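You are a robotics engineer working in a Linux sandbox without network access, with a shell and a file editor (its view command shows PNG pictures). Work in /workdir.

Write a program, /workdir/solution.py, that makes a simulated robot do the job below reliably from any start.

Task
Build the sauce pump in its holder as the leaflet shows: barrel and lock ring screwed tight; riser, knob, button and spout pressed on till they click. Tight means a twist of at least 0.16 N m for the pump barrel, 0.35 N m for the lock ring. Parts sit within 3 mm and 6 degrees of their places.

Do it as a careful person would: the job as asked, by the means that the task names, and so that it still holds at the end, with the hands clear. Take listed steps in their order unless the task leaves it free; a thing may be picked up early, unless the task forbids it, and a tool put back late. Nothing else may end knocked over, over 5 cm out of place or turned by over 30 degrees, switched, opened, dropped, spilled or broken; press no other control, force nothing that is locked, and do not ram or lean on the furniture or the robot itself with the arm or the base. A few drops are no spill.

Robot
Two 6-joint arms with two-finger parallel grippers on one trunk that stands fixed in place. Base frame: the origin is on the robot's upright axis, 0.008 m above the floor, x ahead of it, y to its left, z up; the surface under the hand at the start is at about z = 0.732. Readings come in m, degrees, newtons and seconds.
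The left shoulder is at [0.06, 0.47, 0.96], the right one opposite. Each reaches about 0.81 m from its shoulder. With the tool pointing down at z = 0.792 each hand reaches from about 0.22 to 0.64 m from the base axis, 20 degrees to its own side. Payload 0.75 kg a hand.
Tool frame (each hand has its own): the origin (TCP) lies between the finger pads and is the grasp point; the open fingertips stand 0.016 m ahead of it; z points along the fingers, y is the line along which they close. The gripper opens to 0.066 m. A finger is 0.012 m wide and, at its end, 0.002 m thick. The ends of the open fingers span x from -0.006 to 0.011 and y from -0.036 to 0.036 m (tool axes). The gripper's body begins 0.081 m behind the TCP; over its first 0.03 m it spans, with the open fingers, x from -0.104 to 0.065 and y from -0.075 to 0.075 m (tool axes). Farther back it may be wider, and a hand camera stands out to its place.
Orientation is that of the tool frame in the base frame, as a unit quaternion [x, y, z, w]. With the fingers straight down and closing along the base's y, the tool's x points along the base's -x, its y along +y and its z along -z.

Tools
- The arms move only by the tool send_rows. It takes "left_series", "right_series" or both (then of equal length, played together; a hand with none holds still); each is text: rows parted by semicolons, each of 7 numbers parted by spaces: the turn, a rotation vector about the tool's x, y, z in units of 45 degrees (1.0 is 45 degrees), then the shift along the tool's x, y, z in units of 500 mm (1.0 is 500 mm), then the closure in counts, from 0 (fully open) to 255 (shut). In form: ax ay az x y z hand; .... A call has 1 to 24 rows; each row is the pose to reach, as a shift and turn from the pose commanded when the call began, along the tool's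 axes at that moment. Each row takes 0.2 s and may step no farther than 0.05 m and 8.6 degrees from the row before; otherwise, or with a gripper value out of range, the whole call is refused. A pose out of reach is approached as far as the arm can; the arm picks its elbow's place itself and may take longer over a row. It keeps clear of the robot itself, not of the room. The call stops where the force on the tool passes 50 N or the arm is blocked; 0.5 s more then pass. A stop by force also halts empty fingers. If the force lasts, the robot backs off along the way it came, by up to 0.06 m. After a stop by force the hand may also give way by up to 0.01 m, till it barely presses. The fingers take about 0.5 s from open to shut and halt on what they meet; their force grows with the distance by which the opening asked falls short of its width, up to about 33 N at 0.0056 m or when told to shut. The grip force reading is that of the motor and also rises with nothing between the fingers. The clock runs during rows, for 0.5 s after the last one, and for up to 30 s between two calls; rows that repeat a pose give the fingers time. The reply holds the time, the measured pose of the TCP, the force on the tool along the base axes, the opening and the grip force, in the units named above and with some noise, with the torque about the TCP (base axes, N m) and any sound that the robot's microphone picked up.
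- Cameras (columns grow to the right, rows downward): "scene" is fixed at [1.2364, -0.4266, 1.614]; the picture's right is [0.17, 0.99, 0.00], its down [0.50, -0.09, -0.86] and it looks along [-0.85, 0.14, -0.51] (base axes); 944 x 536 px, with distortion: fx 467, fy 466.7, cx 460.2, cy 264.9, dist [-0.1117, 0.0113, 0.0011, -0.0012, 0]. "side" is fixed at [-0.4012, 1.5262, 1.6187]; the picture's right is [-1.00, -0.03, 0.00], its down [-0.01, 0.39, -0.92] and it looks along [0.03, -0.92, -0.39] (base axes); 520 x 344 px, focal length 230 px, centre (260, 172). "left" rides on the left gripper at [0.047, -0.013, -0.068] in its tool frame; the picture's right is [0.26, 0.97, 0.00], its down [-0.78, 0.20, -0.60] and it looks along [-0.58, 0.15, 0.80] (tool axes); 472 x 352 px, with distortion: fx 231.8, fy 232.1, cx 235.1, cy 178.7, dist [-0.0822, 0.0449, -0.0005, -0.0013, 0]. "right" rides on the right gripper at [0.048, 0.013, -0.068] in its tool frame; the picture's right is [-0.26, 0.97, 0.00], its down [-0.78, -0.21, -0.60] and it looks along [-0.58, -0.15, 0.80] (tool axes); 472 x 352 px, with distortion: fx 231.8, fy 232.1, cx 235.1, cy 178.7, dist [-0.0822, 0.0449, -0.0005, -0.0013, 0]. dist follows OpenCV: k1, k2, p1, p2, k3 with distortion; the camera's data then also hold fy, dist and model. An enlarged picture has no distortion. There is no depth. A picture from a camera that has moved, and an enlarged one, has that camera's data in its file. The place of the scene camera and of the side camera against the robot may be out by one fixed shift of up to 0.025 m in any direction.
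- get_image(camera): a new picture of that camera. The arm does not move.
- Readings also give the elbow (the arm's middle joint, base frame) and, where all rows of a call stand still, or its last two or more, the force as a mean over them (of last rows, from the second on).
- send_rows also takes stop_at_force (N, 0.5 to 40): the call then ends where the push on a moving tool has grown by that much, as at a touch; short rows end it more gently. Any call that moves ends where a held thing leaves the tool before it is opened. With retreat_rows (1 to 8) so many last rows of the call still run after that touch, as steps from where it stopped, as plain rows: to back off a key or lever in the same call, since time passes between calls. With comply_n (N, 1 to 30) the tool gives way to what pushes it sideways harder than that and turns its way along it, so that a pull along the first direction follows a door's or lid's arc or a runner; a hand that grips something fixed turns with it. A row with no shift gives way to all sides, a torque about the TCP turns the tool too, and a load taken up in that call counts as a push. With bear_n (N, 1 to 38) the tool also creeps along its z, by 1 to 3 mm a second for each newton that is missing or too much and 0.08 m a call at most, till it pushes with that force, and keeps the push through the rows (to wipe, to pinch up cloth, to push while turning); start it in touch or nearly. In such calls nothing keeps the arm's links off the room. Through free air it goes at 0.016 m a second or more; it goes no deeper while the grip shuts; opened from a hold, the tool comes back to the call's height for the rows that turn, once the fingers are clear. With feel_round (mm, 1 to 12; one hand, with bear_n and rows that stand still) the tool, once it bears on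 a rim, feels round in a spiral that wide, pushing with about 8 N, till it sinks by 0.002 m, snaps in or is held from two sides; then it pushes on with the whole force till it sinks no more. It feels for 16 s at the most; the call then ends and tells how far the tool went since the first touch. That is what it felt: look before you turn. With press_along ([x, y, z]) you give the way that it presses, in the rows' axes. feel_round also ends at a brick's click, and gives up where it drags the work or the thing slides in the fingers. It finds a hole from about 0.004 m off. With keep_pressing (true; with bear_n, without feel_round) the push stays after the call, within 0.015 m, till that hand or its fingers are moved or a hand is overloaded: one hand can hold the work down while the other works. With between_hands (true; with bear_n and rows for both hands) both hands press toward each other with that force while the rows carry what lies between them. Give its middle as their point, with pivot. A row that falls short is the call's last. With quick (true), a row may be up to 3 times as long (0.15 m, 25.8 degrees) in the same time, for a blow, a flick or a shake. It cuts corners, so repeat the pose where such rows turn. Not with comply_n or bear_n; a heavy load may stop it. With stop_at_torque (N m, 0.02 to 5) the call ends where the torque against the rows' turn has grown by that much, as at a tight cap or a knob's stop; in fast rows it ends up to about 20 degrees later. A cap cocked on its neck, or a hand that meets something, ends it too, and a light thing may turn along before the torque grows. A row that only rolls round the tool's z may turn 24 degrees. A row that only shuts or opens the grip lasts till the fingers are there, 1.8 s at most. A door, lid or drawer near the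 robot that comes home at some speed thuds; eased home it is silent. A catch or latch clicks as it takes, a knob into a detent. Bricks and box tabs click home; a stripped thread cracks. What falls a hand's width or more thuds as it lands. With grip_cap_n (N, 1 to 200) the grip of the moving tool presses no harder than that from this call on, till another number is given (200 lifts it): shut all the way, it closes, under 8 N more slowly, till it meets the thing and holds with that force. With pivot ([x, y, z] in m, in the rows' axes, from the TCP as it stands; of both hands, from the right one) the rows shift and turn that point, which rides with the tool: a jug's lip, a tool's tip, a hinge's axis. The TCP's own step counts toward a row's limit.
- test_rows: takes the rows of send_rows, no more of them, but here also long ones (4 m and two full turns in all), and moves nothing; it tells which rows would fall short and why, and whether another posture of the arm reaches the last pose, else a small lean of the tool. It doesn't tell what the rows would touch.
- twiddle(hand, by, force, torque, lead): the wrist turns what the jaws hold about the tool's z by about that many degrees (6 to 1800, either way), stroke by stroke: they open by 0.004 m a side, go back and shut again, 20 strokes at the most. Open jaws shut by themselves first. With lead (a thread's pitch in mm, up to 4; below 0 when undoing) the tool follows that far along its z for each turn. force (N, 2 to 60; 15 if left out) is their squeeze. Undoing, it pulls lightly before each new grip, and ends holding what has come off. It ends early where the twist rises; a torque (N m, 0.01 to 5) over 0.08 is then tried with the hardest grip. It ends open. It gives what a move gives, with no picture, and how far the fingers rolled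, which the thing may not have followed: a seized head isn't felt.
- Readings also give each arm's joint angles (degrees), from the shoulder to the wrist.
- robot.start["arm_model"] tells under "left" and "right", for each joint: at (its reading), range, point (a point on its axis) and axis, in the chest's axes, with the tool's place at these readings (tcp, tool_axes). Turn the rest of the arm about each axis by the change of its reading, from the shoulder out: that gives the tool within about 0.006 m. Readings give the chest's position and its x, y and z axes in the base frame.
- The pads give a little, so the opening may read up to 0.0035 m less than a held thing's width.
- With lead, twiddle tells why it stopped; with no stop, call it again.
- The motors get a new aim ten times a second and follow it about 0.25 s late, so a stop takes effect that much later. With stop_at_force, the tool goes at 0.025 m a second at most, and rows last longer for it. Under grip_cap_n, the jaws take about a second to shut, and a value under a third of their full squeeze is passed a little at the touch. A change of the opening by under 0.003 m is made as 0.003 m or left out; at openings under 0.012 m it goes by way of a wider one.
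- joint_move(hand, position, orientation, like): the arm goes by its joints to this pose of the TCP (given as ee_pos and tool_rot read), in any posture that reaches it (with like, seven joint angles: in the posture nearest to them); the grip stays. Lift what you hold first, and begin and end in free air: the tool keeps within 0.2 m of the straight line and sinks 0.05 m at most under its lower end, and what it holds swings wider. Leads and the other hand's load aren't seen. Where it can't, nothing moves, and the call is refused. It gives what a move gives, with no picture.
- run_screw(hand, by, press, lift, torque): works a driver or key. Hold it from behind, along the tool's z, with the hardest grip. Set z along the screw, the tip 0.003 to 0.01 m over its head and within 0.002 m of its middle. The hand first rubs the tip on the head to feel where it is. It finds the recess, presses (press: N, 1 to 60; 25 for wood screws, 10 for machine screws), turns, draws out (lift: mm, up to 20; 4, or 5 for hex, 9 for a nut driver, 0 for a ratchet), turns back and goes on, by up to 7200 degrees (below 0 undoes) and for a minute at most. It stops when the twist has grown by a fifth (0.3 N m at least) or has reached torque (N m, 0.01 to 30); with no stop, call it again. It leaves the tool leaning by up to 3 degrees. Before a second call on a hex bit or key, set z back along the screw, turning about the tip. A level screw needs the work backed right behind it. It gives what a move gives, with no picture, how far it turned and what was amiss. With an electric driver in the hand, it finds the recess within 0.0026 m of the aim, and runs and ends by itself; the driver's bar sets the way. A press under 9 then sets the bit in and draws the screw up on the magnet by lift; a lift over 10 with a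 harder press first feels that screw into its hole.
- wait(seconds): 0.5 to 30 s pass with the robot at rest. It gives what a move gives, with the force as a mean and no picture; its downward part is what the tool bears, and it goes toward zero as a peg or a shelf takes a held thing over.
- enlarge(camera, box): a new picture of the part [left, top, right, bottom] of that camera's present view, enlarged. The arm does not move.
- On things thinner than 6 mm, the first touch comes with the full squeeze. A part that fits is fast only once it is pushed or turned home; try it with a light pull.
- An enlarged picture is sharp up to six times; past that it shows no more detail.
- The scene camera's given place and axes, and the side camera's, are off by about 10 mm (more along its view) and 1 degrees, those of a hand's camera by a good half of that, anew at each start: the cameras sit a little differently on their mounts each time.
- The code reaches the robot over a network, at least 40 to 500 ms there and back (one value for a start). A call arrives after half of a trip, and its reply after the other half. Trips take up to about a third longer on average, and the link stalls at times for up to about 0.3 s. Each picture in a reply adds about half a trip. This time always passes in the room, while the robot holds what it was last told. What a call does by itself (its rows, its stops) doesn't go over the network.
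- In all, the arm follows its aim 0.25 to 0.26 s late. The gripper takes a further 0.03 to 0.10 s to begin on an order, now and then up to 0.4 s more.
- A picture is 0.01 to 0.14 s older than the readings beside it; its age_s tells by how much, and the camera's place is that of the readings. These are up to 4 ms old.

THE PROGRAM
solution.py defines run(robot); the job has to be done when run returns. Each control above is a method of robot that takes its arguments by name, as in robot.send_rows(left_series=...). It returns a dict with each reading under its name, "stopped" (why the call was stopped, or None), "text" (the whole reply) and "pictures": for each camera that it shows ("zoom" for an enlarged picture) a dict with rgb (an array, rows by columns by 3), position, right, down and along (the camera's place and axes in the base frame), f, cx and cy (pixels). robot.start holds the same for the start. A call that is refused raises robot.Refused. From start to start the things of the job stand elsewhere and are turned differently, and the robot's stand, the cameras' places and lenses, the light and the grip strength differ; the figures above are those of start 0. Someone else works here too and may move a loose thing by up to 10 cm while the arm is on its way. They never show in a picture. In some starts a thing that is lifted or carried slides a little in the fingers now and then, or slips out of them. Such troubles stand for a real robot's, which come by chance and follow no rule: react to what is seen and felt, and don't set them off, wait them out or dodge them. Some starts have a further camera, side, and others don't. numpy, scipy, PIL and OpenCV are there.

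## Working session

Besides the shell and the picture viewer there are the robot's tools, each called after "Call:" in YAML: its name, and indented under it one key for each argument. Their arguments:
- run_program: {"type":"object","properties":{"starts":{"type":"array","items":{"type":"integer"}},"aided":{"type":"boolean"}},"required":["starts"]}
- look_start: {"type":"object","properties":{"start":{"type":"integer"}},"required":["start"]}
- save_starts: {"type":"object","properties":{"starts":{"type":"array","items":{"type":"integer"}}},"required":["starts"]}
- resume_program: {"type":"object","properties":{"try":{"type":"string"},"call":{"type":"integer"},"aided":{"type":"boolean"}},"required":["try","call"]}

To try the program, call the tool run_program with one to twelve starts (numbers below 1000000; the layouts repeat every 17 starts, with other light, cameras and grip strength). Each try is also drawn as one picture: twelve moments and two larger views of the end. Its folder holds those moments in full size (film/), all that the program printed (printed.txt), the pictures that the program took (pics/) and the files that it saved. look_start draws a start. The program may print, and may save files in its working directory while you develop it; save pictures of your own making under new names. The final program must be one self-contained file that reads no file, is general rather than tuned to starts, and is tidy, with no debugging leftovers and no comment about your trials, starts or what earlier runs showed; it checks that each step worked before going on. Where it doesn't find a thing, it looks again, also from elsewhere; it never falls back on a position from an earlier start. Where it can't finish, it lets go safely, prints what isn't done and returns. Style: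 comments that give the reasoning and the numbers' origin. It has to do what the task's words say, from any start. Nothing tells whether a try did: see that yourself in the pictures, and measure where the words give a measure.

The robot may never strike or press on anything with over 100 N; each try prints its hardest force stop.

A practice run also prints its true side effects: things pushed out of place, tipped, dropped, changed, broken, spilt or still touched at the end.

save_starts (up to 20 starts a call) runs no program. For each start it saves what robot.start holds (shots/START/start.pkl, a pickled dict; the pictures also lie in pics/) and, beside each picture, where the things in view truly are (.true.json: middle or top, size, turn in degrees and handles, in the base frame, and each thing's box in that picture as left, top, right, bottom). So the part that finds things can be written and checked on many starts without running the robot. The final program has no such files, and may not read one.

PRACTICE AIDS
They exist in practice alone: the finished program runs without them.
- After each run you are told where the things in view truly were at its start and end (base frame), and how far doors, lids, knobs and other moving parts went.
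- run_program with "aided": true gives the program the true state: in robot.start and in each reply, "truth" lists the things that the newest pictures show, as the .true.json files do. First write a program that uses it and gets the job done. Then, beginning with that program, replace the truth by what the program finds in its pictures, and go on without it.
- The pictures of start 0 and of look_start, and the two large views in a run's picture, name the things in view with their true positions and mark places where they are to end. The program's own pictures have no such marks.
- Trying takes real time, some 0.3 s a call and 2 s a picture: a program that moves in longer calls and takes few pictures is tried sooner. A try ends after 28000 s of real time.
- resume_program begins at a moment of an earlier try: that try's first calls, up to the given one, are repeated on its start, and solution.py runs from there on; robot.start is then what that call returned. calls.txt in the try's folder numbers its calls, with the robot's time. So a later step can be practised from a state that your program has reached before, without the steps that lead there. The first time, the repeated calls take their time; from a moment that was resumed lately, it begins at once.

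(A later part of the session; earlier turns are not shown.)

```bash
cd /workdir && cat src/f_parts.py src/g_gripper.py src/h_fit.py
```

```text
# ---------------------------------------------------------------- the parts
# Measured in close-ups. Each part's frame is at its foot, z up as it sits in the pump. The pump's own frame is the
# holder's: on the table under the barrel, x toward the riser.

SPAN = 66  # from the barrel's axis to the riser's
EGG = ((0, 0, 10), (SPAN, 0, 0))


def bore(radius, top, *floors, x=0):
    """A round cavity, open above; floors are (radius, height) from the deepest up."""
    steps = [corner for (r, z), (_, above) in zip(floors, floors[1:]) for corner in ((r, z), (r, above))]
    return Swept([(0, floors[0][1]), *steps, floors[-1], (radius, top), (radius, top + 2), (0, top + 2)], at=(x, 0, 0))


class Kind:
    """A kind of thing. symmetry is "none", "round", "reversible" (round, with like ends) or "ball"."""

    def __init__(self, name, colour, symmetry, shape, usual=(0,), count=1):
        self.name, self.colour, self.symmetry, self.shape = name, colour, symmetry, shape
        self.usual, self.count = usual, count

    def apart(self, a, b):
        """How far the thing moves between two poses, leaving out turns that do not show."""
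        arm = self.shape.radius * (self.symmetry != "ball")
        marks = self.shape.middle + arm * np.array([[0, 0, 1], [0, 0, -1], [self.symmetry == "none", 0, 0]])
        return np.linalg.norm(apply(a, marks) - apply(b, marks), axis=1).max()

    def like(self, place, other=None):
        """The same pose, turned as near to another as its symmetry allows; by default so that its y lies level."""
        if self.symmetry == "none":
            return place
        axis = place[:3, 2]
        if other is None:
            axis = UP if self.symmetry == "ball" else -axis if self.symmetry == "reversible" and axis[2] < 0 else axis
            rotation = rot_z(bearing(axis)) @ rot_y(angle_between(axis, UP))
        elif self.symmetry == "ball":
            rotation = other[:3, :3]
        else:
            rotation = Rotation.align_vectors(axis, other[:3, 2])[0].as_matrix() @ other[:3, :3]
        return pose(rotation, apply(place, self.shape.middle) - rotation @ self.shape.middle)

    def usual_rests(self):
        return [rest for rest in self.rests if any(abs(angle_between(rest[:3, 2], UP) - tilt) < 6 for tilt in self.usual)]

    @cached_property
    def centre(self):
        """Its centre of mass."""
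        cloud = np.random.default_rng(0).uniform(self.shape.points.min(0), self.shape.points.max(0), (20000, 3))
        return cloud[self.shape.depth(cloud) < 0].mean(0)

    def leanings(self, rest):
        """Poses on the edge of its foot from which it safely falls back into this rest."""
        def tipped(heading, tilt):
            place = turned(rest, rot_z(heading) @ rot_y(tilt) @ rot_z(-heading), apply(rest, self.centre))
            return shifted(place, -apply(place, self.shape.points)[:, 2].min() * UP)

        found = []
        for heading in bearing(rest[:3, 0] if abs(rest[2, 0]) < 0.7 else rest[:3, 2]) + np.arange(0, 360, 90):
            rises = np.diff([apply(tipped(heading, tilt), self.centre)[2] for tilt in range(3, 49, 3)]) > 0.02 * MM
            tilt = 0.55 * (3 + 3 * np.argmin([*rises, False]))
            found += [tipped(heading, tilt)] if tilt > 12 else []
        return found

    @cached_property
    def rests(self):
        """Its poses on a level top, middle over the origin: upright, and where else its centre of mass lies low."""
        chance, points = np.random.default_rng(0), self.shape.points
        if self.symmetry == "none":
            ups = unit(np.vstack([np.unique(-ConvexHull(points).equations[:, :3].round(2), axis=0),
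                                  chance.normal(size=(1500, 3))]))
        else:
            last = {"round": 180, "reversible": 90, "ball": 0}[self.symmetry]
            ups = np.array([[np.sin(a), 0, np.cos(a)] for a in np.radians(range(last + 1))])
        heights = ups @ self.centre - (ups @ points.T).min(1)
        steady = np.where(ups @ ups.T > np.cos(np.radians(14)), heights, 1).argmin(1) == np.arange(len(ups))
        rests = []
        for up in [UP, *ups[steady & (heights < 2.5 * heights.min()) & (ups[:, 2] < 0.95)]]:
            rotation = Rotation.align_vectors(UP, up)[0].as_matrix()
            rests.append(pose(rotation, -np.r_[(rotation @ self.shape.middle)[:2], (points @ up).min()]))
        return rests


HOLDER = Kind("holder", "black", "none", Shape(
    Swept([(0, 0), (0.01, 0), (0.01, 5), (0, 5)], rectangle(177, 118.5), at=(27.7, 0, 0)),
    Swept([(18.8, 5), (29.3, 5), (29.3, 18), (18.8, 18)], EGG),
    *[Swept([(0, 5), (4, 5), (4, 7.5), (0, 7.5)], at=(x, y, 0)) for x in (-53.5, 109) for y in (-51, 51)]))
BOARD = Kind("drying board", "blue", "none", Shape(
    Swept([(0, 0), (0.01, 0), (0.01, 8), (0, 8)], rectangle(208, 88)),
    *[Swept([(0, 8), (7.7, 8), (7.7, 22), (0, 22)], at=(x, 0, 0)) for x in (-75, -15)],
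    *[Swept([(5.2, 8), (8.6, 8), (8.6, 13), (5.2, 13)], at=(75, y, 0)) for y in (-22, 22)]))
LEAFLET = Kind("leaflet", "white", "none", Shape(
    Swept([(0, -4), (0.01, -4), (0.01, 0), (0, 0)], rectangle(297, 420), at=(69, 0, 134), rotation=rot_y(-62))))
DISH = Kind("dish", "white", "none", Shape(
    Swept([(0, 0), (4, 0), (8, 14), (5, 14), (2, 3), (0, 3)], rectangle(214, 84))), count=2)
BLOCK = Kind("valve block", "white", "none", Shape(
    Swept([(0, 0), (17.9, 0), (17.9, 34), (0, 34)], EGG),
    cavities=[bore(22.8, 34, (8.7, 12), (22.8, 18.3)), bore(12.8, 34, (8.7, 12), (12.8, 18.3), x=SPAN)]))
BALL = Kind("valve ball", "steel", "ball", Shape(Wire([(0, 0, 8)], 8)), count=2)
BARREL = Kind("pump barrel", "steel", "round", Shape(Swept(
    [(17.8, 0), (21.5, 0), (21.5, 9.1), (21.5, 76), (26.7, 76), (26.7, 85.5), (21.3, 85.5), (21.3, 101), (17.8, 101)]
)), usual=(90,))
RISER = Kind("riser pipe", "steel", "round", Shape(Swept(
    [(8.7, 0), (11.9, 0), (11.9, 79.2), (15.8, 79.2), (15.8, 85), (11.9, 85), (11.9, 92), (8.9, 92), (8.9, 108),
     (7.7, 109), (5.9, 109), (5.9, 82), (8.7, 82)])), usual=(90,))
SPRING = Kind("return spring", "steel", "reversible", Shape(Swept([(14.2, 0), (17, 0), (17, 44), (14.2, 44)])))
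PISTON = Kind("piston", "white", "round", Shape(Swept(
    [(0, 0), (13, 0), (13, 2.5), (17.4, 2.5), (17.4, 7.5), (17.4, 10.4), (17.4, 16), (4.5, 16), (4.5, 95), (3.2, 95),
     (3.2, 105), (2.2, 106), (0, 106)])))
GUIDE = Kind("rod guide", "yellow", "round", Shape(Swept(
    [(5.1, 0), (17, 0), (17, 10.3), (20.9, 10.3), (20.9, 13.8), (11, 13.8), (11, 23.6), (10.6, 24), (5.9, 24),
     (5.1, 23.2)])))
LID = Kind("pump lid", "steel", "none", Shape(
    Swept([(0, 0), (74.8, 0), (74.8, 14), (71.9, 14), (71.9, 2), (0, 2)], at=(22, 0, 0)),
    cavities=[bore(22.8, 2, (22.8, -2)), bore(13, 2, (13, -2), x=SPAN)]))
LOCK_RING = Kind("lock ring", "black", "round", Shape(Swept(
    [(22, 0), (28.2, 0), (28.2, 18.8), (27.2, 19), (27.2, 22), (13, 22), (12.2, 21.2), (12.2, 18), (22, 18)])))
RING = Kind("portion ring", "green", "reversible", Shape(Swept(
    [(5, 0.8), (5.9, 0), (12, 0.3), (12, 8.7), (5.9, 9), (5, 8.2)])), count=2)
KNOB = Kind("pump knob", "black", "round", Shape(Swept(
    [(0, 10), (3.5, 10), (3.5, 0), (10.8, 0), (10.8, 11.2), (21, 15), (21, 17.7), (21, 22.6), (20.5, 23), (14.2, 23),
     (13.4, 22.2), (13.4, 18), (0, 18)])))
BUTTON = Kind("colour button", "red", "round", Shape(Swept(
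    [(0, 0), (12.3, 0), (12.9, 0.8), (12.9, 12.4), (10.4, 15), (0, 15)])))
SPOUT = Kind("spout", "steel", "none", Shape(
    Swept([(0, 18), (9.3, 18), (9.3, 1.7), (10.8, 0), (13.4, 0), (13.4, 18), (13.4, 28.1), (9.4, 32.1), (0, 32.1)]),
    Wire([(12, 0, 25.3), (39.7, 0, 27.9), (43.4, 0, 27.6), (46.4, 0, 25.9), (48.6, 0, 22.8), (52, 0, 15.4)], 4.4),
    cavities=[Swept([(0, -6), (7.4, -6), (4.5, 0), (0, 0)], at=(52, 0, 15.4), rotation=rot_y(-25))]), usual=(90, 180))
PARTS = (BLOCK, BALL, BARREL, RISER, SPRING, PISTON, GUIDE, LID, LOCK_RING, RING, KNOB, BUTTON, SPOUT)
CARRIERS = (HOLDER, BOARD, LID, RING)  # other things may lie on these


# ---------------------------------------------------------------- the gripper
# Measured in pictures that one hand took of the other. Sections are (z, x from, x to, y from, y to) in tool axes.

def lofted(*sections):
    return Hull([(x, y, z) for z, *spans in sections for x in spans[:2] for y in spans[2:]])


FINGER_SECTIONS = ((16, -2.3, 8.3, 0, 2), (-35, -24, 21, 3.5, 22), (-50, -30, 29, 5, 25), (-75, -28, 20, 5, 25))
FINGERS = {side: Shape(lofted(*[(z, x0, x1, side * y0, side * y1) for z, x0, x1, y0, y1 in FINGER_SECTIONS]))
           for side in (1, -1)}
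HAND_BODY = Shape(lofted((-75, -42, 28, -75, 75), (-110, -42, 28, -75, 75)),
                  lofted((-70, 28, 66, -25, 25), (-96, 28, 66, -25, 25)),
                  lofted((-93, -108, -100, -23, 23), (-115, -120, -42, -23, 23), (-141, -85, -42, -23, 23)),
                  lofted((-110, -45, 30, -35, 35), (-230, -40, 40, -35, 35)))


def fingers_at(tool, gap):
    return [(shape, tool @ pose(position=[0, side * gap / 2, 0])) for side, shape in FINGERS.items()]


# ---------------------------------------------------------------- fitting shapes to pictures

def edge_field(rgb, blur=0.7):
    """Per pixel the colour gradient as a vector of doubled angle, so that both senses of an edge count alike."""
    # The root evens out the contrast on black and on white parts.
    shades = cv2.GaussianBlur(np.sqrt(rgb.astype(np.float32) + 4), (0, 0), blur)
    gx, gy = (cv2.Sobel(shades, cv2.CV_32F, dx, 1 - dx, scale=1 / 8) for dx in (1, 0))
    field = np.dstack([(gx * gx - gy * gy).sum(-1), (2 * gx * gy).sum(-1)])
    return field / np.sqrt(np.hypot(field[..., :1], field[..., 1:]) + 1e-9)


def sample(image, pixels):
    """Values of an image at an array of rows by columns by 2 pixels."""
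    return cv2.remap(image, pixels.astype(np.float32), None, cv2.INTER_LINEAR)


class Sighting:
    """The lines of a shape that one view should show, and how their pixels move when the shape moves."""

    def __init__(self, view, shape, place, moves, hiders):
        self.view = view
        eye = apply(inverse(place), view.eye)
        self.pixel = length(eye - shape.middle) / view.focal[0]
        points, tangents = shape.lines(eye, max(shape.radius / 25, 2.5 * self.pixel))
        keep = np.nonzero(view.contains(view.project(apply(place, points)), 4))[0]
        for other, its_place in [(shape, place), *view.hiders, *hiders]:
            back = inverse(its_place)
            keep = keep[~other.hides(apply(back @ place, points[keep]), apply(back, view.eye))]
        self.points, self.tangents = points[keep], tangents[keep]
        self.follow(place, moves)

    def follow(self, place, moves):
        view, points = self.view, apply(place, self.points)
        self.pixels = view.project(points)
        ahead = unit(view.project(points + 0.1 * MM * self.tangents @ place[:3, :3].T) - self.pixels)
        self.across = np.c_[-ahead[:, 1], ahead[:, 0]]
        self.doubled = np.c_[self.across[:, 0] ** 2 - self.across[:, 1] ** 2, 2 * self.across.prod(1)]
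        self.slopes = np.stack([view.project(apply(move, points)) - self.pixels for move in moves], -1) * 100

    def support(self, changes, blur):
        """For each change of pose, how well the lines then lie on edges, give or take blur (metres)."""
        field = self.view.edges
        strength = np.hypot(field[..., :1], field[..., 1:])
        field = cv2.GaussianBlur(field / (strength + 0.3), (0, 0), max(blur / self.pixel, 0.5))
        every = slice(None, None, len(self.points) // 150 + 1)
        pixels = self.pixels[every] + np.einsum("pak,ck->cpa", self.slopes[every], changes)
        return (sample(field, pixels) * self.doubled[every]).sum(-1).mean(-1)

    def edges_near(self, reach):
        """Edges met across each line within reach (pixels): their offsets and how sure each is (0 to 1)."""
        offsets = np.arange(-reach - 3, reach + 3.1, 0.75)
        field = sample(self.view.edges, self.pixels[:, None] + offsets[:, None] * self.across[:, None])
        along = (field * self.doubled[:, None]).sum(-1)
        strength = np.maximum(along - 1.2 * np.sqrt(np.maximum((field ** 2).sum(-1) - along ** 2, 0)), 0)
        before, here, after = strength[:, :-2], strength[:, 1:-1], strength[:, 2:]
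        # Sharpening leaves weak echoes beside each strong edge.
        strongest = cv2.dilate(here, np.ones((1, 9)))
        sure = (here > before) * (here >= after) * here ** 2 / (here ** 2 + 0.15 * strongest ** 2 + 0.012)
        shift = 0.375 * (after - before) / np.maximum(2 * here - before - after, 1e-6)
        return offsets[1:-1] + np.clip(shift, -0.4, 0.4), sure


def fit(shape, place, views, spread, frame=None, hiders=(), search=True):
    """The pose near place that best lays the shape's lines on the views' edges, and the share of lines met.

    spread says how far off place may be along (mm) and about (degrees) the axes of frame.
    """
    frame = pose(position=apply(place, shape.middle)) if frame is None else frame
    spread = np.r_[np.array(spread[:3]) * MM, np.radians(spread[3:])]

    def moved(change):
        return frame @ pose(rot(change[3:] * spread[3:]), change[:3] * spread[:3]) @ inverse(frame)

    def look(change):
        seen = [Sighting(view, shape, moved(change) @ place, moves, hiders) for view in views]
        return [sighting for sighting in seen if len(sighting.points) >= 8]

    moves, change = [moved(0.01 * step) for step in np.eye(6)], np.zeros(6)
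    sightings = look(change)
    if not sightings:
        return place, 0.0
    width = max(spread[:3].max(), spread[3:].max() * shape.radius)
    if search:
        # Random poses, drawn ever closer round the best ones so far.
        chance, best = np.random.default_rng(0), np.zeros((1, 6))
        for scale in (1, 0.4, 0.16):
            changes = best[chance.integers(len(best), size=1200)] + scale * chance.normal(size=(1200, 6))
            support = sum(sighting.support(changes, 0.2 * scale * width) for sighting in sightings)
            best = changes[np.argsort(-support * np.exp(-0.01 * (changes ** 2).sum(1)))[:8]]
        change, width = best[0], 0.25 * width
        sightings = look(change) or sightings
    # The cameras' places are known to a millimetre only, so each view but the last may shift by about that much.
    state = np.r_[change, np.zeros(2 * len(sightings))]
    for tolerance in (width, width / 2, width / 4, 0, 0, 0, 0):
        information, pull, met = np.eye(len(state)), -state, []
        for k, sighting in enumerate(sightings):
            own, play = np.r_[:6, 6 + 2 * k, 7 + 2 * k], (sighting is not sightings[-1]) * 0.7 * MM / sighting.pixel
            sighting.follow(moved(state[:6]) @ place, moves)
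            sighting.pixels += play * state[own[6:]]
            # The shapes are measured to about 0.2 mm.
            sigma = max(max(tolerance, 0.25 * MM) / sighting.pixel, 0.9)
            offsets, sure = sighting.edges_near(3 * sigma)
            chances = sure * np.exp(-0.5 * (offsets / sigma) ** 2)
            total = chances.sum(1)
            slopes = np.c_[np.einsum("pak,pa->pk", sighting.slopes, sighting.across), play * sighting.across]
            # Neighbouring points err alike, so a view counts as 40 measurements at the most.
            weight = min(1, 40 / len(total)) / sigma ** 2 / (total + 0.15)
            information[np.ix_(own, own)] += slopes.T @ (slopes * (weight * total)[:, None])
            pull[own] += slopes.T @ (weight * (chances * offsets).sum(1))
            met.append(chances.max(1))
        state = state + 1.2 * np.linalg.solve(information, pull)
    return moved(state[:6]) @ place, float(np.concatenate(met).mean())
```

```bash
cd /workdir && cat src/i_find.py src/j_bench.py
```

```text
# ---------------------------------------------------------------- finding things

def ramp(values, start, end):
    return np.clip((values - start) / (end - start), 0, 1)


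def tint(colours, name, neutral):
    """How much a colour is of that name (0 to 1).

    Colours are logarithms of the ratio to the bare table's, so that grey things show the cast given as neutral.
    """
    light, cast = colours.mean(-1), colours[..., ::2] - colours[..., 1:2]
    if neutral is None:
        return np.ones_like(light)
    red, blue = np.moveaxis(cast - neutral, -1, 0)
    plain = ramp(np.hypot(red, blue) - length(neutral), 0.3, 0.1)
    grey = ramp((cast @ neutral + 0.001) / (neutral @ neutral + 0.002), 0.1, 0.6)
    return {"green": lambda: ramp(red + blue, -0.2, -0.45) * ramp(red, -0.02, -0.15),
            "yellow": lambda: ramp(cast[..., 1], 0, -0.15) * ramp(blue, -0.2, -0.35) * ramp(np.abs(red - 0.1), 0.35, 0.2),
            "red": lambda: ramp(red, 0.35, 0.55),
            "blue": lambda: ramp(blue - red, 0.2, 0.4),
            "black": lambda: ramp(light, -0.15, -0.45) * plain,
            "white": lambda: ramp(light, -0.1, 0.2) * grey * plain,
            "steel": lambda: (0.25 + 0.75 * grey) * plain}[name]()


def seen_from_above(kind, rest, ceiling):
    """What shows from above: points and directions of the level lines, points of the faces and points just beside."""
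    shape, back, chance = kind.shape, inverse(rest), np.random.default_rng(0)
    eyes = apply(back, [rot_z(way) @ rot_y(slant) @ UP for way, slant in ((0, 0), (40, 50), (130, 65), (220, 80), (310, 35))])
    # Glints on a steel tube run like its outlines as seen from the side.
    shiny = kind.colour == "steel" and abs(rest[2, 2]) < 0.5
    points, tangents = (np.vstack(column) for column in
                        zip(*[shape.lines(eye, shape.radius / 40) for eye in eyes[:5 if shiny else 1]]))
    shown = ~shape.hides(points, eyes[0])
    points, tangents = apply(rest, points[shown]), tangents[shown] @ rest[:3, :3].T
    keep = chance.permutation(np.nonzero((points[:, 2] < ceiling) & (np.abs(tangents[:, 2]) < (0.1 if shiny else 0.9)))[0])[:150]
    corners = apply(rest, shape.points)
    columns = np.repeat(chance.uniform(corners.min(0) - 14 * MM, corners.max(0) + 14 * MM, (1500, 1, 3)), 58, axis=1)
    columns[..., 2] = np.linspace(ceiling, 1 * MM, 58)
    depths = shape.depth(apply(back, columns))
    faces = columns[np.arange(len(columns)), (depths < 0).argmax(1)][depths.min(1) < 0]
    # The holder is known by its black wall, not by its plate.
    faces = faces[faces[:, 2] > 10 * MM] if shape is HOLDER.shape else faces
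    beside = columns[np.arange(len(columns)), depths.argmin(1)][np.abs(depths.min(1) - 10 * MM) < 4 * MM]
    return points[keep], np.arctan2(tangents[keep, 1], tangents[keep, 0]), faces[:48], beside[:48]


class Chart:
    """The table seen from above, merged from many views.

    Each view is laid on a stack of level planes. A thing's level edges fall together only on the plane at their own
    height, where they add up, while shadows, glints and edges at other heights blur away.
    """
    CELL, LAYER, LAYERS = 1.5 * MM, 4 * MM, 15
    CEILING = (LAYERS - 1) * LAYER

    def __init__(self, views, table, low, high):
        self.views, self.table, self.low = views, table, np.array(low)
        size = 8 * np.ceil((np.array(high) - low) / self.CELL / 8).astype(int)
        self.edges = np.zeros((self.LAYERS, *size, 2), np.float32)
        self.colours = np.zeros((self.LAYERS, *size, 3), np.float32)
        self.seen = np.zeros((self.LAYERS, *size), np.float32)
        coarse = self.low + (np.stack(np.indices(size // 8), -1) * 8 + 3.5) * self.CELL
        for view in views:
            self.add(view, coarse)
        self.edges /= self.seen[..., None] + 0.3
        self.colours /= self.seen[..., None] + 1e-6
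        self.colours = self.colours.astype(np.float16)
        self.sharp = self.edges.view(np.complex64)[..., 0]
        self.soft = np.empty_like(self.sharp)
        for layer, soft in zip(self.edges, self.soft):
            soft[:] = cv2.GaussianBlur(layer, (0, 0), 2.2).view(np.complex64)[..., 0]
            layer[:] = cv2.GaussianBlur(layer, (0, 0), 0.6)
        self.open = (self.seen[2] > 0.1).astype(np.float32)
        del self.seen

    def add(self, view, coarse):
        clear = view.clear().astype(np.float32)
        picture = np.dstack([view.rgb.astype(np.float32), clear])
        for layer in range(self.LAYERS):
            grid = np.dstack([coarse, np.full(coarse.shape[:2], self.table + layer * self.LAYER)])
            pixels, away = view.project(grid), np.linalg.norm(grid - view.eye, axis=-1)
            # Steep, near views show a thing most as it looks from above.
            weight = np.clip(((view.eye[2] - grid[..., 2]) / away - 0.6) / 0.3, 0, 1) * np.minimum(0.3 / away, 1) ** 2
            rows, columns = np.nonzero(weight * view.contains(pixels, -10))
            if not len(rows):
                continue
            part = np.s_[rows.min():rows.max() + 1, columns.min():columns.max() + 1]
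            cells = layer, *[slice(8 * span.start, 8 * span.stop) for span in part]
            pixels, weight = (cv2.resize(a[part].astype(np.float32), None, fx=8, fy=8) for a in (pixels, weight))
            flat = sample(picture, pixels)
            weight *= cv2.erode(flat[..., 3], np.ones((5, 5)), borderValue=0)
            if layer == 0:
                bare = np.median(flat[::4, ::4, :3][weight[::4, ::4] > 0], axis=0) if weight[::4, ::4].any() else None
            if bare is None:
                return
            field = edge_field(flat[..., :3])
            self.edges[cells] += field * (weight / (np.hypot(field[..., 0], field[..., 1]) + 0.35))[..., None]
            self.colours[cells] += np.log((flat[..., :3] + 8) / (bare + 8)) * weight[..., None]
            self.seen[cells] += weight

    def best_views(self, point, count=4):
        """The views that show a point nearest and steepest, the best one last."""
        showing = [view for view in self.views if view.contains(view.project(point), 15) and not any(
            shape.hides(apply(inverse(place), [point]), apply(inverse(place), view.eye)) for shape, place in view.hiders)]
        return sorted(showing, key=lambda view: (view.eye[2] - point[2]) / length(view.eye - point) ** 2)[-count:]

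    def cells(self, points):
        """Steps through the flattened stack that make up these offsets."""
        rows, columns = self.open.shape
        steps = np.round(points / [self.CELL, self.CELL, self.LAYER]).astype(int)
        return (steps[..., 2] * rows + steps[..., 0]) * columns + steps[..., 1]

    def erase(self, kind, place):
        """Take a known thing out, so that it passes for nothing else. What may lie on it still shows."""
        corners = (apply(place, kind.shape.points)[:, :2] - self.low) / self.CELL
        mask = cv2.fillConvexPoly(np.zeros(self.open.shape, np.uint8),
                                  cv2.convexHull(corners[:, ::-1].round().astype(np.int32)), 1)
        rows, columns = np.nonzero(cv2.dilate(mask, cv2.getStructuringElement(cv2.MORPH_ELLIPSE, (7, 7))))
        carries = kind in CARRIERS
        self.open[rows, columns] = np.minimum(self.open[rows, columns], 0.6 * carries)
        if carries:
            lines = apply(place, kind.shape.lines(apply(inverse(place), place[:3, 3] + UP), self.CELL)[0])
            # On a plane above or below it, an edge is smeared by about a third of the difference in height.
            tree = cKDTree((lines - np.r_[self.low, self.table]) * [1, 1, 0.15])
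            for layer in range(self.LAYERS):
                spots = np.c_[rows * self.CELL, columns * self.CELL, np.full(len(rows), 0.15 * layer * self.LAYER)]
                near = tree.query(spots, distance_upper_bound=5 * MM)[0]
                self.sharp[layer, rows, columns] *= near > 3 * MM
                self.soft[layer, rows, columns] *= near > 4.5 * MM

    def cast_of(self, kind, place):
        """The cast that a white or steel thing shows."""
        rest = shifted(place, -np.r_[place[:2, 3], self.table])
        faces = seen_from_above(kind, rest, self.CEILING)[2] + np.r_[place[:2, 3] - self.low, 0]
        colour = np.median(self.colours.reshape(-1, 3).take(self.cells(faces), axis=0, mode="clip"), axis=0)
        return (colour[::2] - colour[1]).astype(np.float32)

    def match(self, edges, tints, pattern, spots, yaw, share=1):
        """How well a pattern, turned by yaw, fits at each of these spots (offsets from the chart's corner)."""
        points, angles, faces, beside = (column[:int(share * len(column)) + 1] for column in pattern)
        lines, inner, outer = (field.take(self.cells(spots)[:, None] + self.cells(marks @ rot_z(yaw).T), mode="clip")
                               for field, marks in ((edges, points), (tints, faces), (tints, beside)))
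        lines = (lines @ np.exp(2j * (angles + np.radians(yaw))).astype(np.complex64)).real / len(angles)
        return (lines + 0.1) * (inner.mean(1) - 0.6 * outer.mean(1)).clip(0)

    def guesses(self, kind, rests, allowed, neutral, most=12):
        """The best poses for a kind, with their scores. allowed(points) tells where its middle may be."""
        tints = np.array([np.minimum(tint(layer.astype(np.float32), kind.colour, neutral), self.open)
                          for layer in self.colours], np.float32)
        grid = np.argwhere(self.open[::4, ::4]) * 4 * self.CELL
        grid = np.c_[grid, np.zeros(len(grid))]
        corner = np.r_[self.low, self.table]
        grid = grid[allowed(corner + grid)]
        near = (np.argwhere(np.ones((7, 7, 3))) - [3, 3, 0]) * [self.CELL, self.CELL, self.LAYER]
        found = []
        for rest in rests if len(grid) else ():
            pattern = seen_from_above(kind, rest, self.CEILING)
            turns = kind.symmetry == "none" or abs(rest[2, 2]) < 0.99
            step = min(12, np.degrees(9 * MM / kind.shape.radius))
            yaws = np.arange(0, 360, step) if turns else [0]
            scores = np.array([self.match(self.soft, tints, pattern, grid, yaw, 0.33) for yaw in yaws])
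            for _ in range(4 * most):
                i, j = np.unravel_index(scores.argmax(), scores.shape)
                if scores[i, j] <= 0:
                    break
                scores[np.ix_(np.abs(wrap(np.array(yaws) - yaws[i])) < 2.5 * step,
                              np.abs(grid - grid[j]).max(1) < 0.4 * kind.shape.radius + 4 * MM)] = 0
                fine = yaws[i] + step * np.array([-0.5, -0.25, 0, 0.25, 0.5] if turns else [0])
                close = np.array([self.match(self.sharp, tints, pattern, grid[j] + near, yaw) for yaw in fine])
                # Most things lie on the table itself rather than on the board or on the holder's plate.
                close *= 1 - 15 * near[:, 2]
                a, b = np.unravel_index(close.argmax(), close.shape)
                found.append((close[a, b], pose(rot_z(fine[a]), corner + grid[j] + near[b]) @ rest))
        best = []
        for score, place in sorted(found, key=lambda entry: -entry[0]):
            if all(kind.apart(place, other) > 0.3 * kind.shape.radius + 4 * MM for _, other in best):
                best.append((score, place))
        return best[:most]

    def sparkles(self, neutral, allowed, most=8):
        """Guesses for a ball on the open table. Its outline hardly shows, but it is a small spot of high contrast."""
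        colours = self.colours[2].astype(np.float32)
        contrast = np.linalg.norm(colours - cv2.GaussianBlur(colours, (0, 0), 2.5), axis=-1)
        radii = np.hypot(*np.mgrid[-12:13, -12:13]) * self.CELL
        disc, around = (mask / mask.sum() for mask in (radii <= 8 * MM, np.abs(radii - 15 * MM) <= 3 * MM))
        scores = (cv2.filter2D(contrast, -1, disc - 2 * around) * (self.open == 1)
                  * cv2.filter2D(tint(colours, "steel", neutral), -1, disc))
        cells = np.argwhere((scores == cv2.dilate(scores, np.ones((11, 11)))) & (scores > 0))
        spots = np.c_[self.low + cells * self.CELL, np.full(len(cells), self.table)]
        found = [(2 * scores[tuple(cell)], pose(position=spot)) for cell, spot in zip(cells, spots) if allowed(spot[None])]
        return sorted(found, key=lambda entry: -entry[0])[:most]


# ---------------------------------------------------------------- moving about and looking

SAFE = 20 * MM  # kept from all things on the way; the arm cuts corners by up to 15 mm
FLOOR = 40 * MM  # a further height kept on the way: together they clear a lying barrel that someone has moved


class Thing:
    def __init__(self, kind, place):
        self.kind, self.shape, self.place, self.views = kind, kind.shape, kind.like(place), []

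    @property
    def middle(self):
        return apply(self.place, self.shape.middle)

    @property
    def skin(self):
        return apply(self.place, self.shape.skin)


def strain(q):
    """A cost for postures near the joints' limits, where the arm is least exact and has no room to correct."""
    _, shoulder, elbow, forearm, wrist, roll = np.moveaxis(np.abs(np.degrees(q)), -1, 0)
    excess = [(shoulder - 65) / 4, (50 - elbow) / 18, (forearm - 60) / 35, (35 - wrist) / 15, (wrist - 103) / 14,
              (roll - 150) / 18]
    return (np.maximum(excess, 0) ** 2).sum(0)


def hand_clearance(points, gap):
    """Least distances of the fingers and of the gripper's body from points in tool axes."""
    folded = np.stack([points[..., 0], np.abs(points[..., 1]) - gap / 2, points[..., 2]], -1)
    return FINGERS[1].depth(folded).min(-1, initial=1), HAND_BODY.depth(points).min(-1, initial=1)


def hand_corners(gap):
    return np.vstack([apply(place, shape.points) for shape, place in fingers_at(np.eye(4), gap)])


class Bench:
    """The arms and what is known to lie on the table. One arm works at a time while the other is parked."""

    def __init__(self, robot):
        self.arms = [Arm(robot, "left"), Arm(robot, "right")]
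        self.table, self.neutral, self.things, self.working = 0.738, None, [], None
        self.held = self.grip = self.width = self.origin = None

    def obstacles(self, *but):
        return np.vstack([np.zeros((0, 3))] + [thing.skin for thing in self.things if thing not in (self.held, *but)])

    def hiders(self, *but):
        return [(thing.shape, thing.place) for thing in self.things if thing not in but]

    def clearance(self, arm, q, points, floor=FLOOR):
        """The least distance of an arm and its load from these points and from the level floor above the table."""
        tool, joints, _ = arm.chain(q)
        local = apply(inverse(tool), points)
        local = local[np.linalg.norm(local + [0, 0, 0.06], axis=1) < 0.26]
        corners = np.vstack([hand_corners(arm.gap), HAND_BODY.points])
        forearm = joints[3] - joints[2]
        high = points[points[:, 2] > joints[3, 2] - 0.1] - joints[2]
        high -= np.outer(np.clip(high @ forearm / FOREARM ** 2, 0, 1), forearm)
        gaps = [*hand_clearance(local, arm.gap), np.linalg.norm(high, axis=1).min(initial=1) - 45 * MM]
        if self.held and arm is self.working:
            shape = self.held.shape
            corners = np.vstack([corners, apply(self.grip, shape.skin)])
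            local = apply(inverse(self.grip), local)
            gaps.append(shape.depth(local[np.linalg.norm(local - shape.middle, axis=1) < shape.radius + SAFE]).min(initial=1))
        return min(*gaps, (corners @ tool[2, :3]).min() + tool[2, 3] - self.table - floor)

    def raised(self, arm, q, height):
        """The same posture with the tool at least this high, drawn toward the shoulder if the reach needs it."""
        tool = arm.forward(q)
        if tool[2, 3] >= self.table + height:
            return q
        inward = unit((arm.shoulder - tool[:3, 3]) * [1, 1, 0])
        choices, fine = arm.solve([shifted(tool, (self.table + height - tool[2, 3]) * UP + pull * inward)
                                   for pull in np.arange(0, 0.1, 0.01)])
        fine &= np.abs(choices - q).max(1) < 1.5
        return choices[fine.argmax()] if fine.any() else q - [0, (self.table + height - tool[2, 3]) / 0.5, 0, 0, 0, 0]

    def travel(self, arm, goal):
        """Go to a posture by the lowest way that is free."""
        if self.working not in (None, arm):
            self.travel(self.working, PARKED)
        self.working, points = arm, self.obstacles()
        ends = [(self.clearance(arm, q, points) - 3 * MM, arm.forward(q)[:3, 3]) for q in (arm.q, goal)]
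        for height in (0, 0.08, 0.11, 0.14, 0.18, 0.22, 0.27, 0.33, 0.4):
            corners = [arm.q, self.raised(arm, arm.q, height), self.raised(arm, goal, height), goal]
            path = np.vstack([arm.arc(a, b, 0.03) for a, b in zip(corners, corners[1:])])
            # Near its ends the way may be as tight as they are.
            if all(self.clearance(arm, q, points) >= min(SAFE, *[room + 0.25 * length(arm.forward(q)[:3, 3] - end)
                                                                 for room, end in ends]) for q in path):
                break
        else:
            raise Trouble("there is no free way for the arm")
        arm.follow(path)

    def viewpoint(self, arms, thing, slant):
        """An arm and a posture from which a thing shows at about this slant, from a side not seen yet."""
        middle, points, choices = thing.middle, self.obstacles(), []
        back = max(2.6 * thing.shape.radius - 0.1, 0)
        # Where the thing is to stand in tool axes: ahead of the fingers, or on the side that the camera faces.
        stances = np.array([(0.005, 0, 0.1), (0.005, 0, 0.15), (-0.05, 0, 0.08), (-0.1, 0, 0.06), (-0.08, 0, 0.15)])
        stances += back * unit(stances - [0.047, 0, -0.068])
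        for arm in arms:
            outward = bearing(middle - arm.shoulder)
            turns = [tool_pose((0, 0, 0), outward + side, lean, roll - side) for roll in range(-150, 151, 30)
                     for side, lean in ((0, 0), (0, 20), (0, 40), (0, 55), (60, 30), (-60, 30), (180, 20))]
            tools = np.array([shifted(turn, middle - turn[:3, :3] @ stance) for turn in turns for stance in stances])
            q, fine = arm.solve(tools)
            sights = (tools @ arm.mount)[:, :3, 3] - middle
            cost = (strain(q) + np.abs(q - arm.q).max(1) / 3 + 1.5 * (arm is not self.working)
                    + 15 * np.linalg.norm(sights, axis=1) + np.abs(np.degrees(np.arccos(unit(sights)[:, 2])) - slant) / 10)
            for view in thing.views[-3:]:
                cost += 5 * np.exp(7 * (unit(sights) @ unit(view.eye - middle) - 1))
            choices += [(cost[k], arm, q[k], middle + sights[k]) for k in np.nonzero(fine)[0]]
        best, marks = (np.inf, None, None), thing.skin[::len(thing.skin) // 20 + 1]
        for cost, arm, q, eye in sorted(choices, key=lambda choice: choice[0]):
            if cost >= best[0]:
                break
            if self.clearance(arm, q, points) > SAFE:
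                hidden = [shape.hides(apply(inverse(place), marks), apply(inverse(place), eye))
                          for shape, place in self.hiders(thing)]
                best = min(best, (cost + 6 * np.any(hidden, axis=0).mean(), arm, q), key=lambda choice: choice[0])
        if best[1] is None:
            raise Trouble(f"no camera gets a view of the {thing.kind.name}")
        return best[1:]

    def snap(self, arm, thing, margin=8 * MM):
        """A close-up of a thing from where the arm stands."""
        around = margin * np.vstack([np.eye(3), -np.eye(3)])
        thing.views.append(arm.close_up((thing.skin[::5, None] + around).reshape(-1, 3)))

    def look(self, thing, slant, margin=8 * MM):
        arm, q = self.viewpoint([self.working] if self.held else self.arms, thing, slant)
        self.travel(arm, q)
        self.snap(arm, thing, margin)

    def measure(self, thing, spread, count=2):
        """Fit a thing to its newest close-ups. Returns the share of its lines that were met."""
        place, share = fit(thing.shape, thing.place, thing.views[-count:], spread, hiders=self.hiders(thing))
        thing.place = thing.kind.like(place, thing.place)
        return share
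```

```bash
cd /workdir && cat src/k_search.py src/l_plan.py
```

```text
# ---------------------------------------------------------------- taking stock

TABLE_AREA = (0.18, -0.75), (0.86, 0.72)  # all that the arms reach
# Close-ups meet 40 to 75 % of a thing's lines where it is, and a quarter at the most where it is not.
FOUND = 0.3


def sunk(bench, kind, place, *but):
    """How deep a thing would be in the table or in the things known."""
    points = apply(place, kind.shape.skin[::3])
    depths = [shape.depth(apply(inverse(its_place), points)).min() for shape, its_place in bench.hiders(*but)
              if length(apply(its_place, shape.middle) - points.mean(0)) < shape.radius + kind.shape.radius]
    return -min([points[:, 2].min() - bench.table, *depths])


def suspects(bench, kind, chart, rests, carrier):
    """Rated poses where a thing of this kind may lie, on a carrier or (with None) anywhere."""
    outline_of_carrier = carrier and cKDTree(carrier.skin[:, :2])

    def allowed(points):
        return outline_of_carrier.query(points[:, :2])[0] < 10 * MM if carrier else np.ones(len(points), bool)

    guesses = chart.guesses(kind, rests, allowed, bench.neutral, 8)
    if kind is BALL and not carrier:
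        guesses = guesses[:4] + chart.sparkles(bench.neutral, allowed)
    rated = []
    for score, place in guesses:
        if score < 0.4 * guesses[0][0] or kind is LEAFLET and place[0, 0] < 0.5:
            continue
        views = carrier and carrier.views or chart.best_views(apply(place, kind.shape.middle))
        # What lies on a carrier may lean on its rim.
        spread = (4, 4, 4, 6, 6, 6) if carrier else (4, 4, 2, 2, 2, 6) if kind in PARTS else (4, 4, 1, 0.3, 0.3, 3)
        place, share = fit(kind.shape, place, views, spread, hiders=[(carrier.shape, carrier.place)] if carrier else [])
        rated.append(((share + 0.5 * score) * ramp(sunk(bench, kind, place), 12 * MM, 5 * MM), place))
    return rated


def examine(bench, kind, places):
    """Take two close-ups where these poses lie, and return the thing if one of them proves true."""
    thing = Thing(kind, places[0])
    try:
        for slant in (15, 40):
            bench.look(thing, slant, 15 * MM)
    except Trouble:
        return None
    if kind.symmetry != "ball" and abs(thing.place[2, 2]) < 0.7:
        # A lying thing is easily taken end for end, and may have rolled.
        places += [turned(thing.place, rot_z(180), thing.middle)]
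        places += [places[0] @ pose(rot_z(roll)) for roll in (-14, 14, 28, -28) if kind.symmetry == "none"]
    hiders = bench.hiders()
    fits = [fit(kind.shape, place, thing.views, (5, 5, 3, 4, 4, 6), hiders=hiders) for place in places]
    thing.place = kind.like(max(fits, key=lambda entry: entry[1])[0])
    share = bench.measure(thing, (1.5, 1.5, 1.5, 2, 2, 2))
    log("examined", kind.name, thing.middle.round(3), round(share, 2), round(sunk(bench, kind, thing.place) / MM, 1))
    known = any(other.kind is kind and length(other.middle - thing.middle) < 6 * MM for other in bench.things)
    fitting = sunk(bench, kind, thing.place) < min(4.5 * MM, 0.18 * kind.shape.radius)
    return thing if share > FOUND and fitting and not known else None


def hunt(bench, kind, chart, rests):
    """A thing of this kind that the chart shows besides those known, or None."""
    rated = suspects(bench, kind, chart, rests, None)
    rating, place = max(rated, key=lambda entry: entry[0], default=(0, None))
    if kind in (LEAFLET, DISH):
        return Thing(kind, place) if rating > 0.55 else None
    if rating > 0.7 and kind not in (HOLDER, BOARD):
        return Thing(kind, place)
    for carrier in bench.things:
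        if carrier.kind in CARRIERS and kind not in (HOLDER, BOARD) and rating < 0.45:
            rated += suspects(bench, kind, chart, rests, carrier)
    places = [place for rating, place in sorted(rated, key=lambda entry: -entry[0]) if rating > 0.15]
    for _ in range(10):
        if not places:
            break
        site = [length(apply(place, kind.shape.middle) - apply(places[0], kind.shape.middle)) < 0.6 * kind.shape.radius + 4 * MM
                for place in places]
        thing = examine(bench, kind, [place for place, here in zip(places, site) if here][:5])
        if thing:
            return thing
        places = [place for place, here in zip(places, site) if not here]
    return None


def sweep(bench):
    """Pictures of the whole table."""
    views = []
    for arm in bench.arms:
        for q in SURVEY:
            bench.travel(arm, q)
            views.append(arm.picture())
    return views


def take_stock(bench):
    """Calibrate, then find the things; the plainest first, so that they no longer pass for the harder ones."""
    for arm in bench.arms:
        arm.follow(arm.arc(arm.q, PARKED))
    views = sweep(bench)
    bench.table, miss = calibrate(bench.arms, views, bench.table)
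    log("calibrated", round(bench.table, 4), round(miss / MM, 2))
    chart = Chart(views, bench.table, *TABLE_AREA)
    # The tall things come before any that need a close look, which brings the hand low.
    for kind in (LID, LEAFLET, PISTON, DISH, BLOCK, HOLDER, BOARD, GUIDE, BUTTON, RING, LOCK_RING, KNOB, SPRING,
                 BARREL, RISER, SPOUT, BALL):
        for _ in range(kind.count):
            thing = hunt(bench, kind, chart, kind.usual_rests())
            log("stock", kind.name, thing and thing.middle.round(3))
            if thing:
                bench.things.append(thing)
                chart.erase(kind, thing.place)
                if kind is LID:
                    bench.neutral = chart.cast_of(kind, thing.place)


def chart_around(bench, point):
    """A chart of the table within 16 cm of a point, from new pictures."""
    views = []
    for offset in ((0, 0), (0.07, 0.07), (0.07, -0.07), (-0.07, -0.07), (-0.07, 0.07)):
        spot = Thing(LID, pose(position=[*(point[:2] + offset), bench.table]))
        try:
            arm, q = bench.viewpoint(bench.arms, spot, 10)
        except Trouble:
            continue
        bench.travel(arm, q)
        views.append(arm.picture())
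    return Chart(views, bench.table, point[:2] - 0.16, point[:2] + 0.16)


def find_again(bench, kind, point=None):
    """Look for a thing that is missing, however it lies: round the point where it was last, then everywhere."""
    for everywhere in (False, True) if point is not None else (True,):
        chart = Chart(sweep(bench), bench.table, *TABLE_AREA) if everywhere else chart_around(bench, point)
        for other in bench.things:
            if other.place[2, 3] < bench.table + Chart.CEILING:
                chart.erase(other.kind, other.place)
        for rests in (kind.usual_rests(), kind.rests):
            thing = hunt(bench, kind, chart, rests)
            if thing:
                return thing
    raise Trouble(f"the {kind.name} is nowhere to be seen")


# ---------------------------------------------------------------- planning holds
# A part may have to change hands, or to be stood up, on its way to the pump. It is then put down on a free spot of
# the table and taken anew. The cheapest chain of such holds is found by a search.

PAD_X, TIP_Z = 2.5 * MM, 16 * MM  # the middle of a pad's width, and the fingertips, in tool axes
OPENING = 12 * MM  # how much wider than a part the fingers go round it
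GRAZE = -1.5 * MM  # as a last resort the fingers may brush a neighbour by this much
STOPOVER = 3  # the cost of putting a part down on its way; a hand that leans by 35 degrees costs 1
SPINS = range(0, 360, 15)


class Pinch:
    """Where the fingers take a part: a point between them, its width there and how far the tips reach beyond it.

    They close across the z of axes, at any of the spins about it.
    """

    def __init__(self, point, width, bite, cost=0.0, spins=SPINS, axes=np.eye(3)):
        self.frame, self.width, self.bite = pose(axes, np.array(point) * MM), width * MM, bite * MM
        self.cost, self.spins = cost, spins


PINCHES = {
    BLOCK: [Pinch((0, 0, 26), 55.8, 9, 0, (0, 180)), Pinch((0, 0, 17), 55.8, 9, 1, (0, 180))],
    BALL: [Pinch((0, 0, 8), 16, 6), Pinch((0, 0, 8), 16, 3.5, 1.5)],
    BARREL: [Pinch((0, 0, 81), 53.4, 10), Pinch((0, 0, 46), 43, 10, 0.3), Pinch((0, 0, 46), 43, 5, 1.5)],
    RISER: [Pinch((0, 0, 101), 17.8, 7.5), Pinch((0, 0, 52), 23.8, 9, 0.3), Pinch((0, 0, 52), 23.8, 4, 1.3)],
    SPRING: [Pinch((0, 0, 37), 34, 8), Pinch((0, 0, 22), 34, 8, 1)],
    PISTON: [Pinch((0, 0, 86), 9, 12), Pinch((0, 0, 45), 9, 5, 1)],
    GUIDE: [Pinch((0, 0, 20), 22, 5), Pinch((0, 0, 21), 22, 4, 0.3), Pinch((0, 0, 21.5), 22, 3, 0.7),
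            Pinch((0, 0, 12), 41.8, 6, 1.5)],
    LID: [Pinch((22 + 73.3 * np.cos(a), 73.3 * np.sin(a), 10), 2.9, 6.5, 0, (np.degrees(a) + 90, np.degrees(a) - 90))
          for a in np.radians(SPINS)],
    LOCK_RING: [Pinch((0, 0, 11), 56.4, 6)],
    RING: [Pinch((0, 0, 6), 24, 4), Pinch((0, 0, 7.5), 24, 3, 0.7)],
    KNOB: [Pinch((0, 0, 19), 42, 9)],
    BUTTON: [Pinch((0, 0, 10.5), 25.8, 4), Pinch((0, 0, 11.5), 25.8, 2.5, 0.7)],
    SPOUT: [Pinch((0, 0, 19), 26.8, 9), Pinch((0, 0, 9), 26.8, 4.5, 0.7),
            Pinch((29, 0, 26.9), 8.8, 5, 1.5, range(0, 360, 20), rot_y(90))]}


@cache
def symmetries(kind):
    """Turns that leave a part as it is."""
    pitches = range(-60, 61, 10) if kind.symmetry == "ball" else [0]
    return np.array([turned(np.eye(4), rot_z(spin) @ rot_y(pitch), kind.shape.middle)
                     for spin in ([0] if kind.symmetry == "none" else SPINS) for pitch in pitches])


@cache
def grips(kind):
    """Poses of the tool in a part's frame, less those that symmetry gives, each with its width and cost."""
    found = []
    for pinch in PINCHES[kind]:
        for spin in pinch.spins if kind.symmetry == "none" else [0]:
            for pitch in range(0, 360, {"ball": 360, "none": 10}.get(kind.symmetry, 5)):
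                tool = pinch.frame @ tool_pose((0, 0, 0), spin, pitch) @ pose(position=[-PAD_X, 0, pinch.bite - TIP_Z])
                points = apply(inverse(tool), kind.shape.skin)
                shut, body = hand_clearance(points, pinch.width)
                wide = hand_clearance(points, min(pinch.width + OPENING, FULL_GAP))[0]
                if shut > -0.6 * MM and wide > 0.5 * MM and body > 10 * MM:
                    found.append((tool, pinch.width, pinch.cost))
    return [np.array(column) for column in zip(*found)]


class Stop:
    """A pose that a part is taken or let go in, coming down from lift above, and the stop that it then settles in."""

    def __init__(self, place, cost=0.0, lift=0.025, opening=OPENING, rest=None):
        self.place, self.cost, self.lift, self.opening, self.rest = place, cost, lift, opening, rest or self


# An arm's tool on a part at a stop. grip is the number of the entry of grips().
Hold = namedtuple("Hold", "cost stop arm grip tool width")


def drawn_back(tool, by):
    return tool @ pose(position=[0, 0, -by])


def holds_at(bench, kind, stop, tools, widths, arms):
    """The holds that the arms reach on a part there. Upright hands with level fingers cost the least."""
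    tools = stop.place @ symmetries(kind)[:, None] @ tools
    numbers = np.broadcast_to(np.arange(len(widths)), tools.shape[:2])
    lean, skew = np.degrees(np.arccos(-tools[..., 2, 2].clip(-1, 1))), np.degrees(np.arcsin(tools[..., 2, 1].clip(-1, 1)))
    keep = (lean < 66) & (np.abs(skew) < 50)
    tools, numbers, cost = tools[keep], numbers[keep], (lean[keep] / 35) ** 2 + np.abs(skew[keep] / 12) ** 1.5
    tips = (tools[:, 2, :3] @ hand_corners(0).T).min(-1) - np.abs(tools[:, 2, 1]) * (widths[numbers] + stop.opening) / 2
    body = (tools[:, 2, :3] @ HAND_BODY.points.T).min(-1) - 8 * MM
    room = np.minimum(tips, body) + tools[:, 2, 3] - bench.table
    # A part held far from its centre of mass swings round between the pads.
    lever = np.cross(apply(stop.place, kind.centre) - tools[:, :3, 3] - 8 * MM * tools[:, :3, 2], tools[:, :3, 1])[:, 2]
    cost += stop.cost + 3 * ramp(room, 1.5 * MM, -2 * MM) ** 2 + (lever / (28 * MM)) ** 2
    tools, numbers, cost = (column[room > -2 * MM] for column in (tools, numbers, cost))
    lifted = tools.copy()
    lifted[:, 2, 3] += stop.lift
    found = []
    for arm in arms:
        q, fine = arm.solve(np.array([tools, lifted, drawn_back(tools, 0.04)]))
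        total = cost + strain(q).max(0)
        found += [Hold(total[k], stop, arm, numbers[k], tools[k], widths[numbers[k]]) for k in np.nonzero(fine.all(0))[0]]
    return found


def picks(bench, thing):
    """The holds on a part where it lies. In a tight spot the fingers may open less widely."""
    return [hold for stop in (Stop(thing.place), Stop(thing.place, 1.5, opening=OPENING / 2))
            for hold in holds_at(bench, thing.kind, stop, *grips(thing.kind)[:2], bench.arms)]


def puts(bench, stop):
    """The holds that bring the held part to a stop."""
    return holds_at(bench, bench.held.kind, stop, inverse(bench.grip)[None], np.array([bench.width]), [bench.working])


def elbow_room(points, tool, width, opening):
    """The least distance of these points from the hand, shut there and open on its way in and out."""
    local, wide, room = apply(inverse(tool), points), min(width + opening, FULL_GAP), 1
    local = local[(local[:, 2] < 0.03) & np.all(np.abs(local[:, :2]) < np.where(local[:, 2:] < -0.05, 0.14, 0.07), axis=1)]
    for shift, gap in ((0, wide), (0, width), (0.015 * UP, wide), (0.04 * UP, wide), (-0.03 * tool[2, :3], width)):
        if room < GRAZE or not len(local):
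            break
        fingers, body = hand_clearance(local + shift, gap)
        room = min(room, fingers, body - 8 * MM)
    return room


def crowding(points, hold):
    """A cost for things near a hold."""
    room = elbow_room(points, hold.tool, hold.width, hold.stop.opening)
    return 2 * ramp(room, 8 * MM, 0) ** 2 + 12 * ramp(room, 0.3 * MM, GRAZE) if room > GRAZE else np.inf


def free_stops(bench, thing):
    """Stops on free spots of the table, well within reach and away from the holder."""
    spots = np.array([(x, y) for x in np.arange(0.27, 0.62, 0.015) for y in np.arange(-0.42, 0.43, 0.015)])
    room = cKDTree(bench.obstacles(thing)[:, :2]).query(spots)[0]
    # The table's front edge is at x = 0.24 at the most. The pump's lid will overhang the holder, and bar the way
    # to what lies behind it.
    beside = spots - next(other for other in bench.things if other.kind is HOLDER).middle[:2]
    room = np.min([room, spots[:, 0] - 0.21, np.hypot(beside[:, 0].clip(max=0), beside[:, 1]) - 0.11], axis=0)
    strips, stops = np.digitize(spots[:, 1], [-0.22, -0.1, 0, 0.1, 0.22]), []
    for rest in thing.kind.rests:
        spare = room - np.linalg.norm(apply(rest, thing.shape.points)[:, :2], axis=1).max()
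        merit = np.where(spare > 12 * MM, np.minimum(spare, 0.06) - 0.05 * np.abs(spots[:, 1]) - 0.1 * spots[:, 0], -1)
        plain = thing.kind.symmetry != "none" and abs(rest[2, 2]) > 0.99
        leanings = thing.kind.leanings(rest)[:1 if plain else None]
        # One spot in each strip of the table, so that each arm has some, and some serve both.
        for strip in np.unique(strips[merit > -1]):
            k = np.where(strips == strip, merit, -1).argmax()
            # What lies on its side may roll.
            cost, settled = STOPOVER + 2 * ramp(spare[k], 0.05, 0) + 1.5 * (rest[2, 2] < 0.99), None
            for yaw in range(0, 360, 45):
                spot = pose(rot_z(yaw), [*spots[k], bench.table])
                if not (plain and settled):
                    settled = Stop(spot @ rest, cost)
                    stops.append(settled)
                stops += [Stop(spot @ leaning, cost + 1, rest=settled) for leaning in leanings]
    return stops


def cheapest_chain(bench, thing, goal, stopovers, aside):
    """An A* search from the part as it is to the goal; with aside, by way of a stopover. Returns cost and first hold.

    Nodes are stops, and pairs of an arm and a grip. Holds are tested for crowding only once they are the cheapest.
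    """
    kind, points = thing.kind, bench.obstacles(thing)
    tools, widths, costs = grips(kind)
    queue, order, links, done = [], itertools.count(), {}, set()
    for stop in [goal, *stopovers]:
        for hold in holds_at(bench, kind, stop, tools, widths, bench.arms):
            links.setdefault(stop, []).append(hold)
            for early in (False,) if stop is goal else (False, True):
                links.setdefault((hold.arm, hold.grip, early), []).append(hold)
    last_leg = min([hold.cost for hold in links.get(goal, ())], default=0)

    @cache
    def near(x, y):
        return points[np.linalg.norm(points[:, :2] - [x, y], axis=1) < 0.18 + 2 * (points[:, 2] - bench.table)]

    def offer(cost, node, first, untested):
        if node not in done and cost < np.inf:
            heappush(queue, (cost + last_leg * (node is not goal), next(order), cost, node, first, untested))

    if bench.held:
        for stop in stopovers if aside else [goal, *stopovers]:
            for hold in puts(bench, stop):
                offer(hold.cost, stop.rest, hold, hold)
    else:
        for hold in picks(bench, thing):
            offer(hold.cost + costs[hold.grip], (hold.arm, hold.grip, aside), hold, hold)
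    while queue:
        cost, node, first, untested = heappop(queue)[2:]
        if node in done:
            continue
        if untested:
            offer(cost + crowding(near(*untested.tool[:2, 3].round(1)), untested), node, first, None)
        elif node is goal:
            return cost, first
        else:
            done.add(node)
            for hold in links.get(node, ()):
                if node is hold.stop:
                    offer(cost + hold.cost - node.cost + costs[hold.grip], (hold.arm, hold.grip, False), first, hold)
                else:
                    offer(cost + hold.cost, hold.stop.rest, first, hold)
    return np.inf, None


def next_hold(bench, thing, goal, aside):
    """Where to take a part next, or to put it if it is held, on its way to the goal."""
    cost, first = cheapest_chain(bench, thing, goal, [], aside)
    if cost > STOPOVER + 1.5:
        last_resort = [Stop(bench.origin, 5 * STOPOVER, opening=OPENING / 2)] if bench.held else []
        cost, first = cheapest_chain(bench, thing, goal, free_stops(bench, thing) + last_resort, aside)
    log("plan", thing.kind.name, round(cost, 1))
    if first is None:
        raise Trouble(f"the hands find no way to bring the {thing.kind.name} there")
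    return first
```

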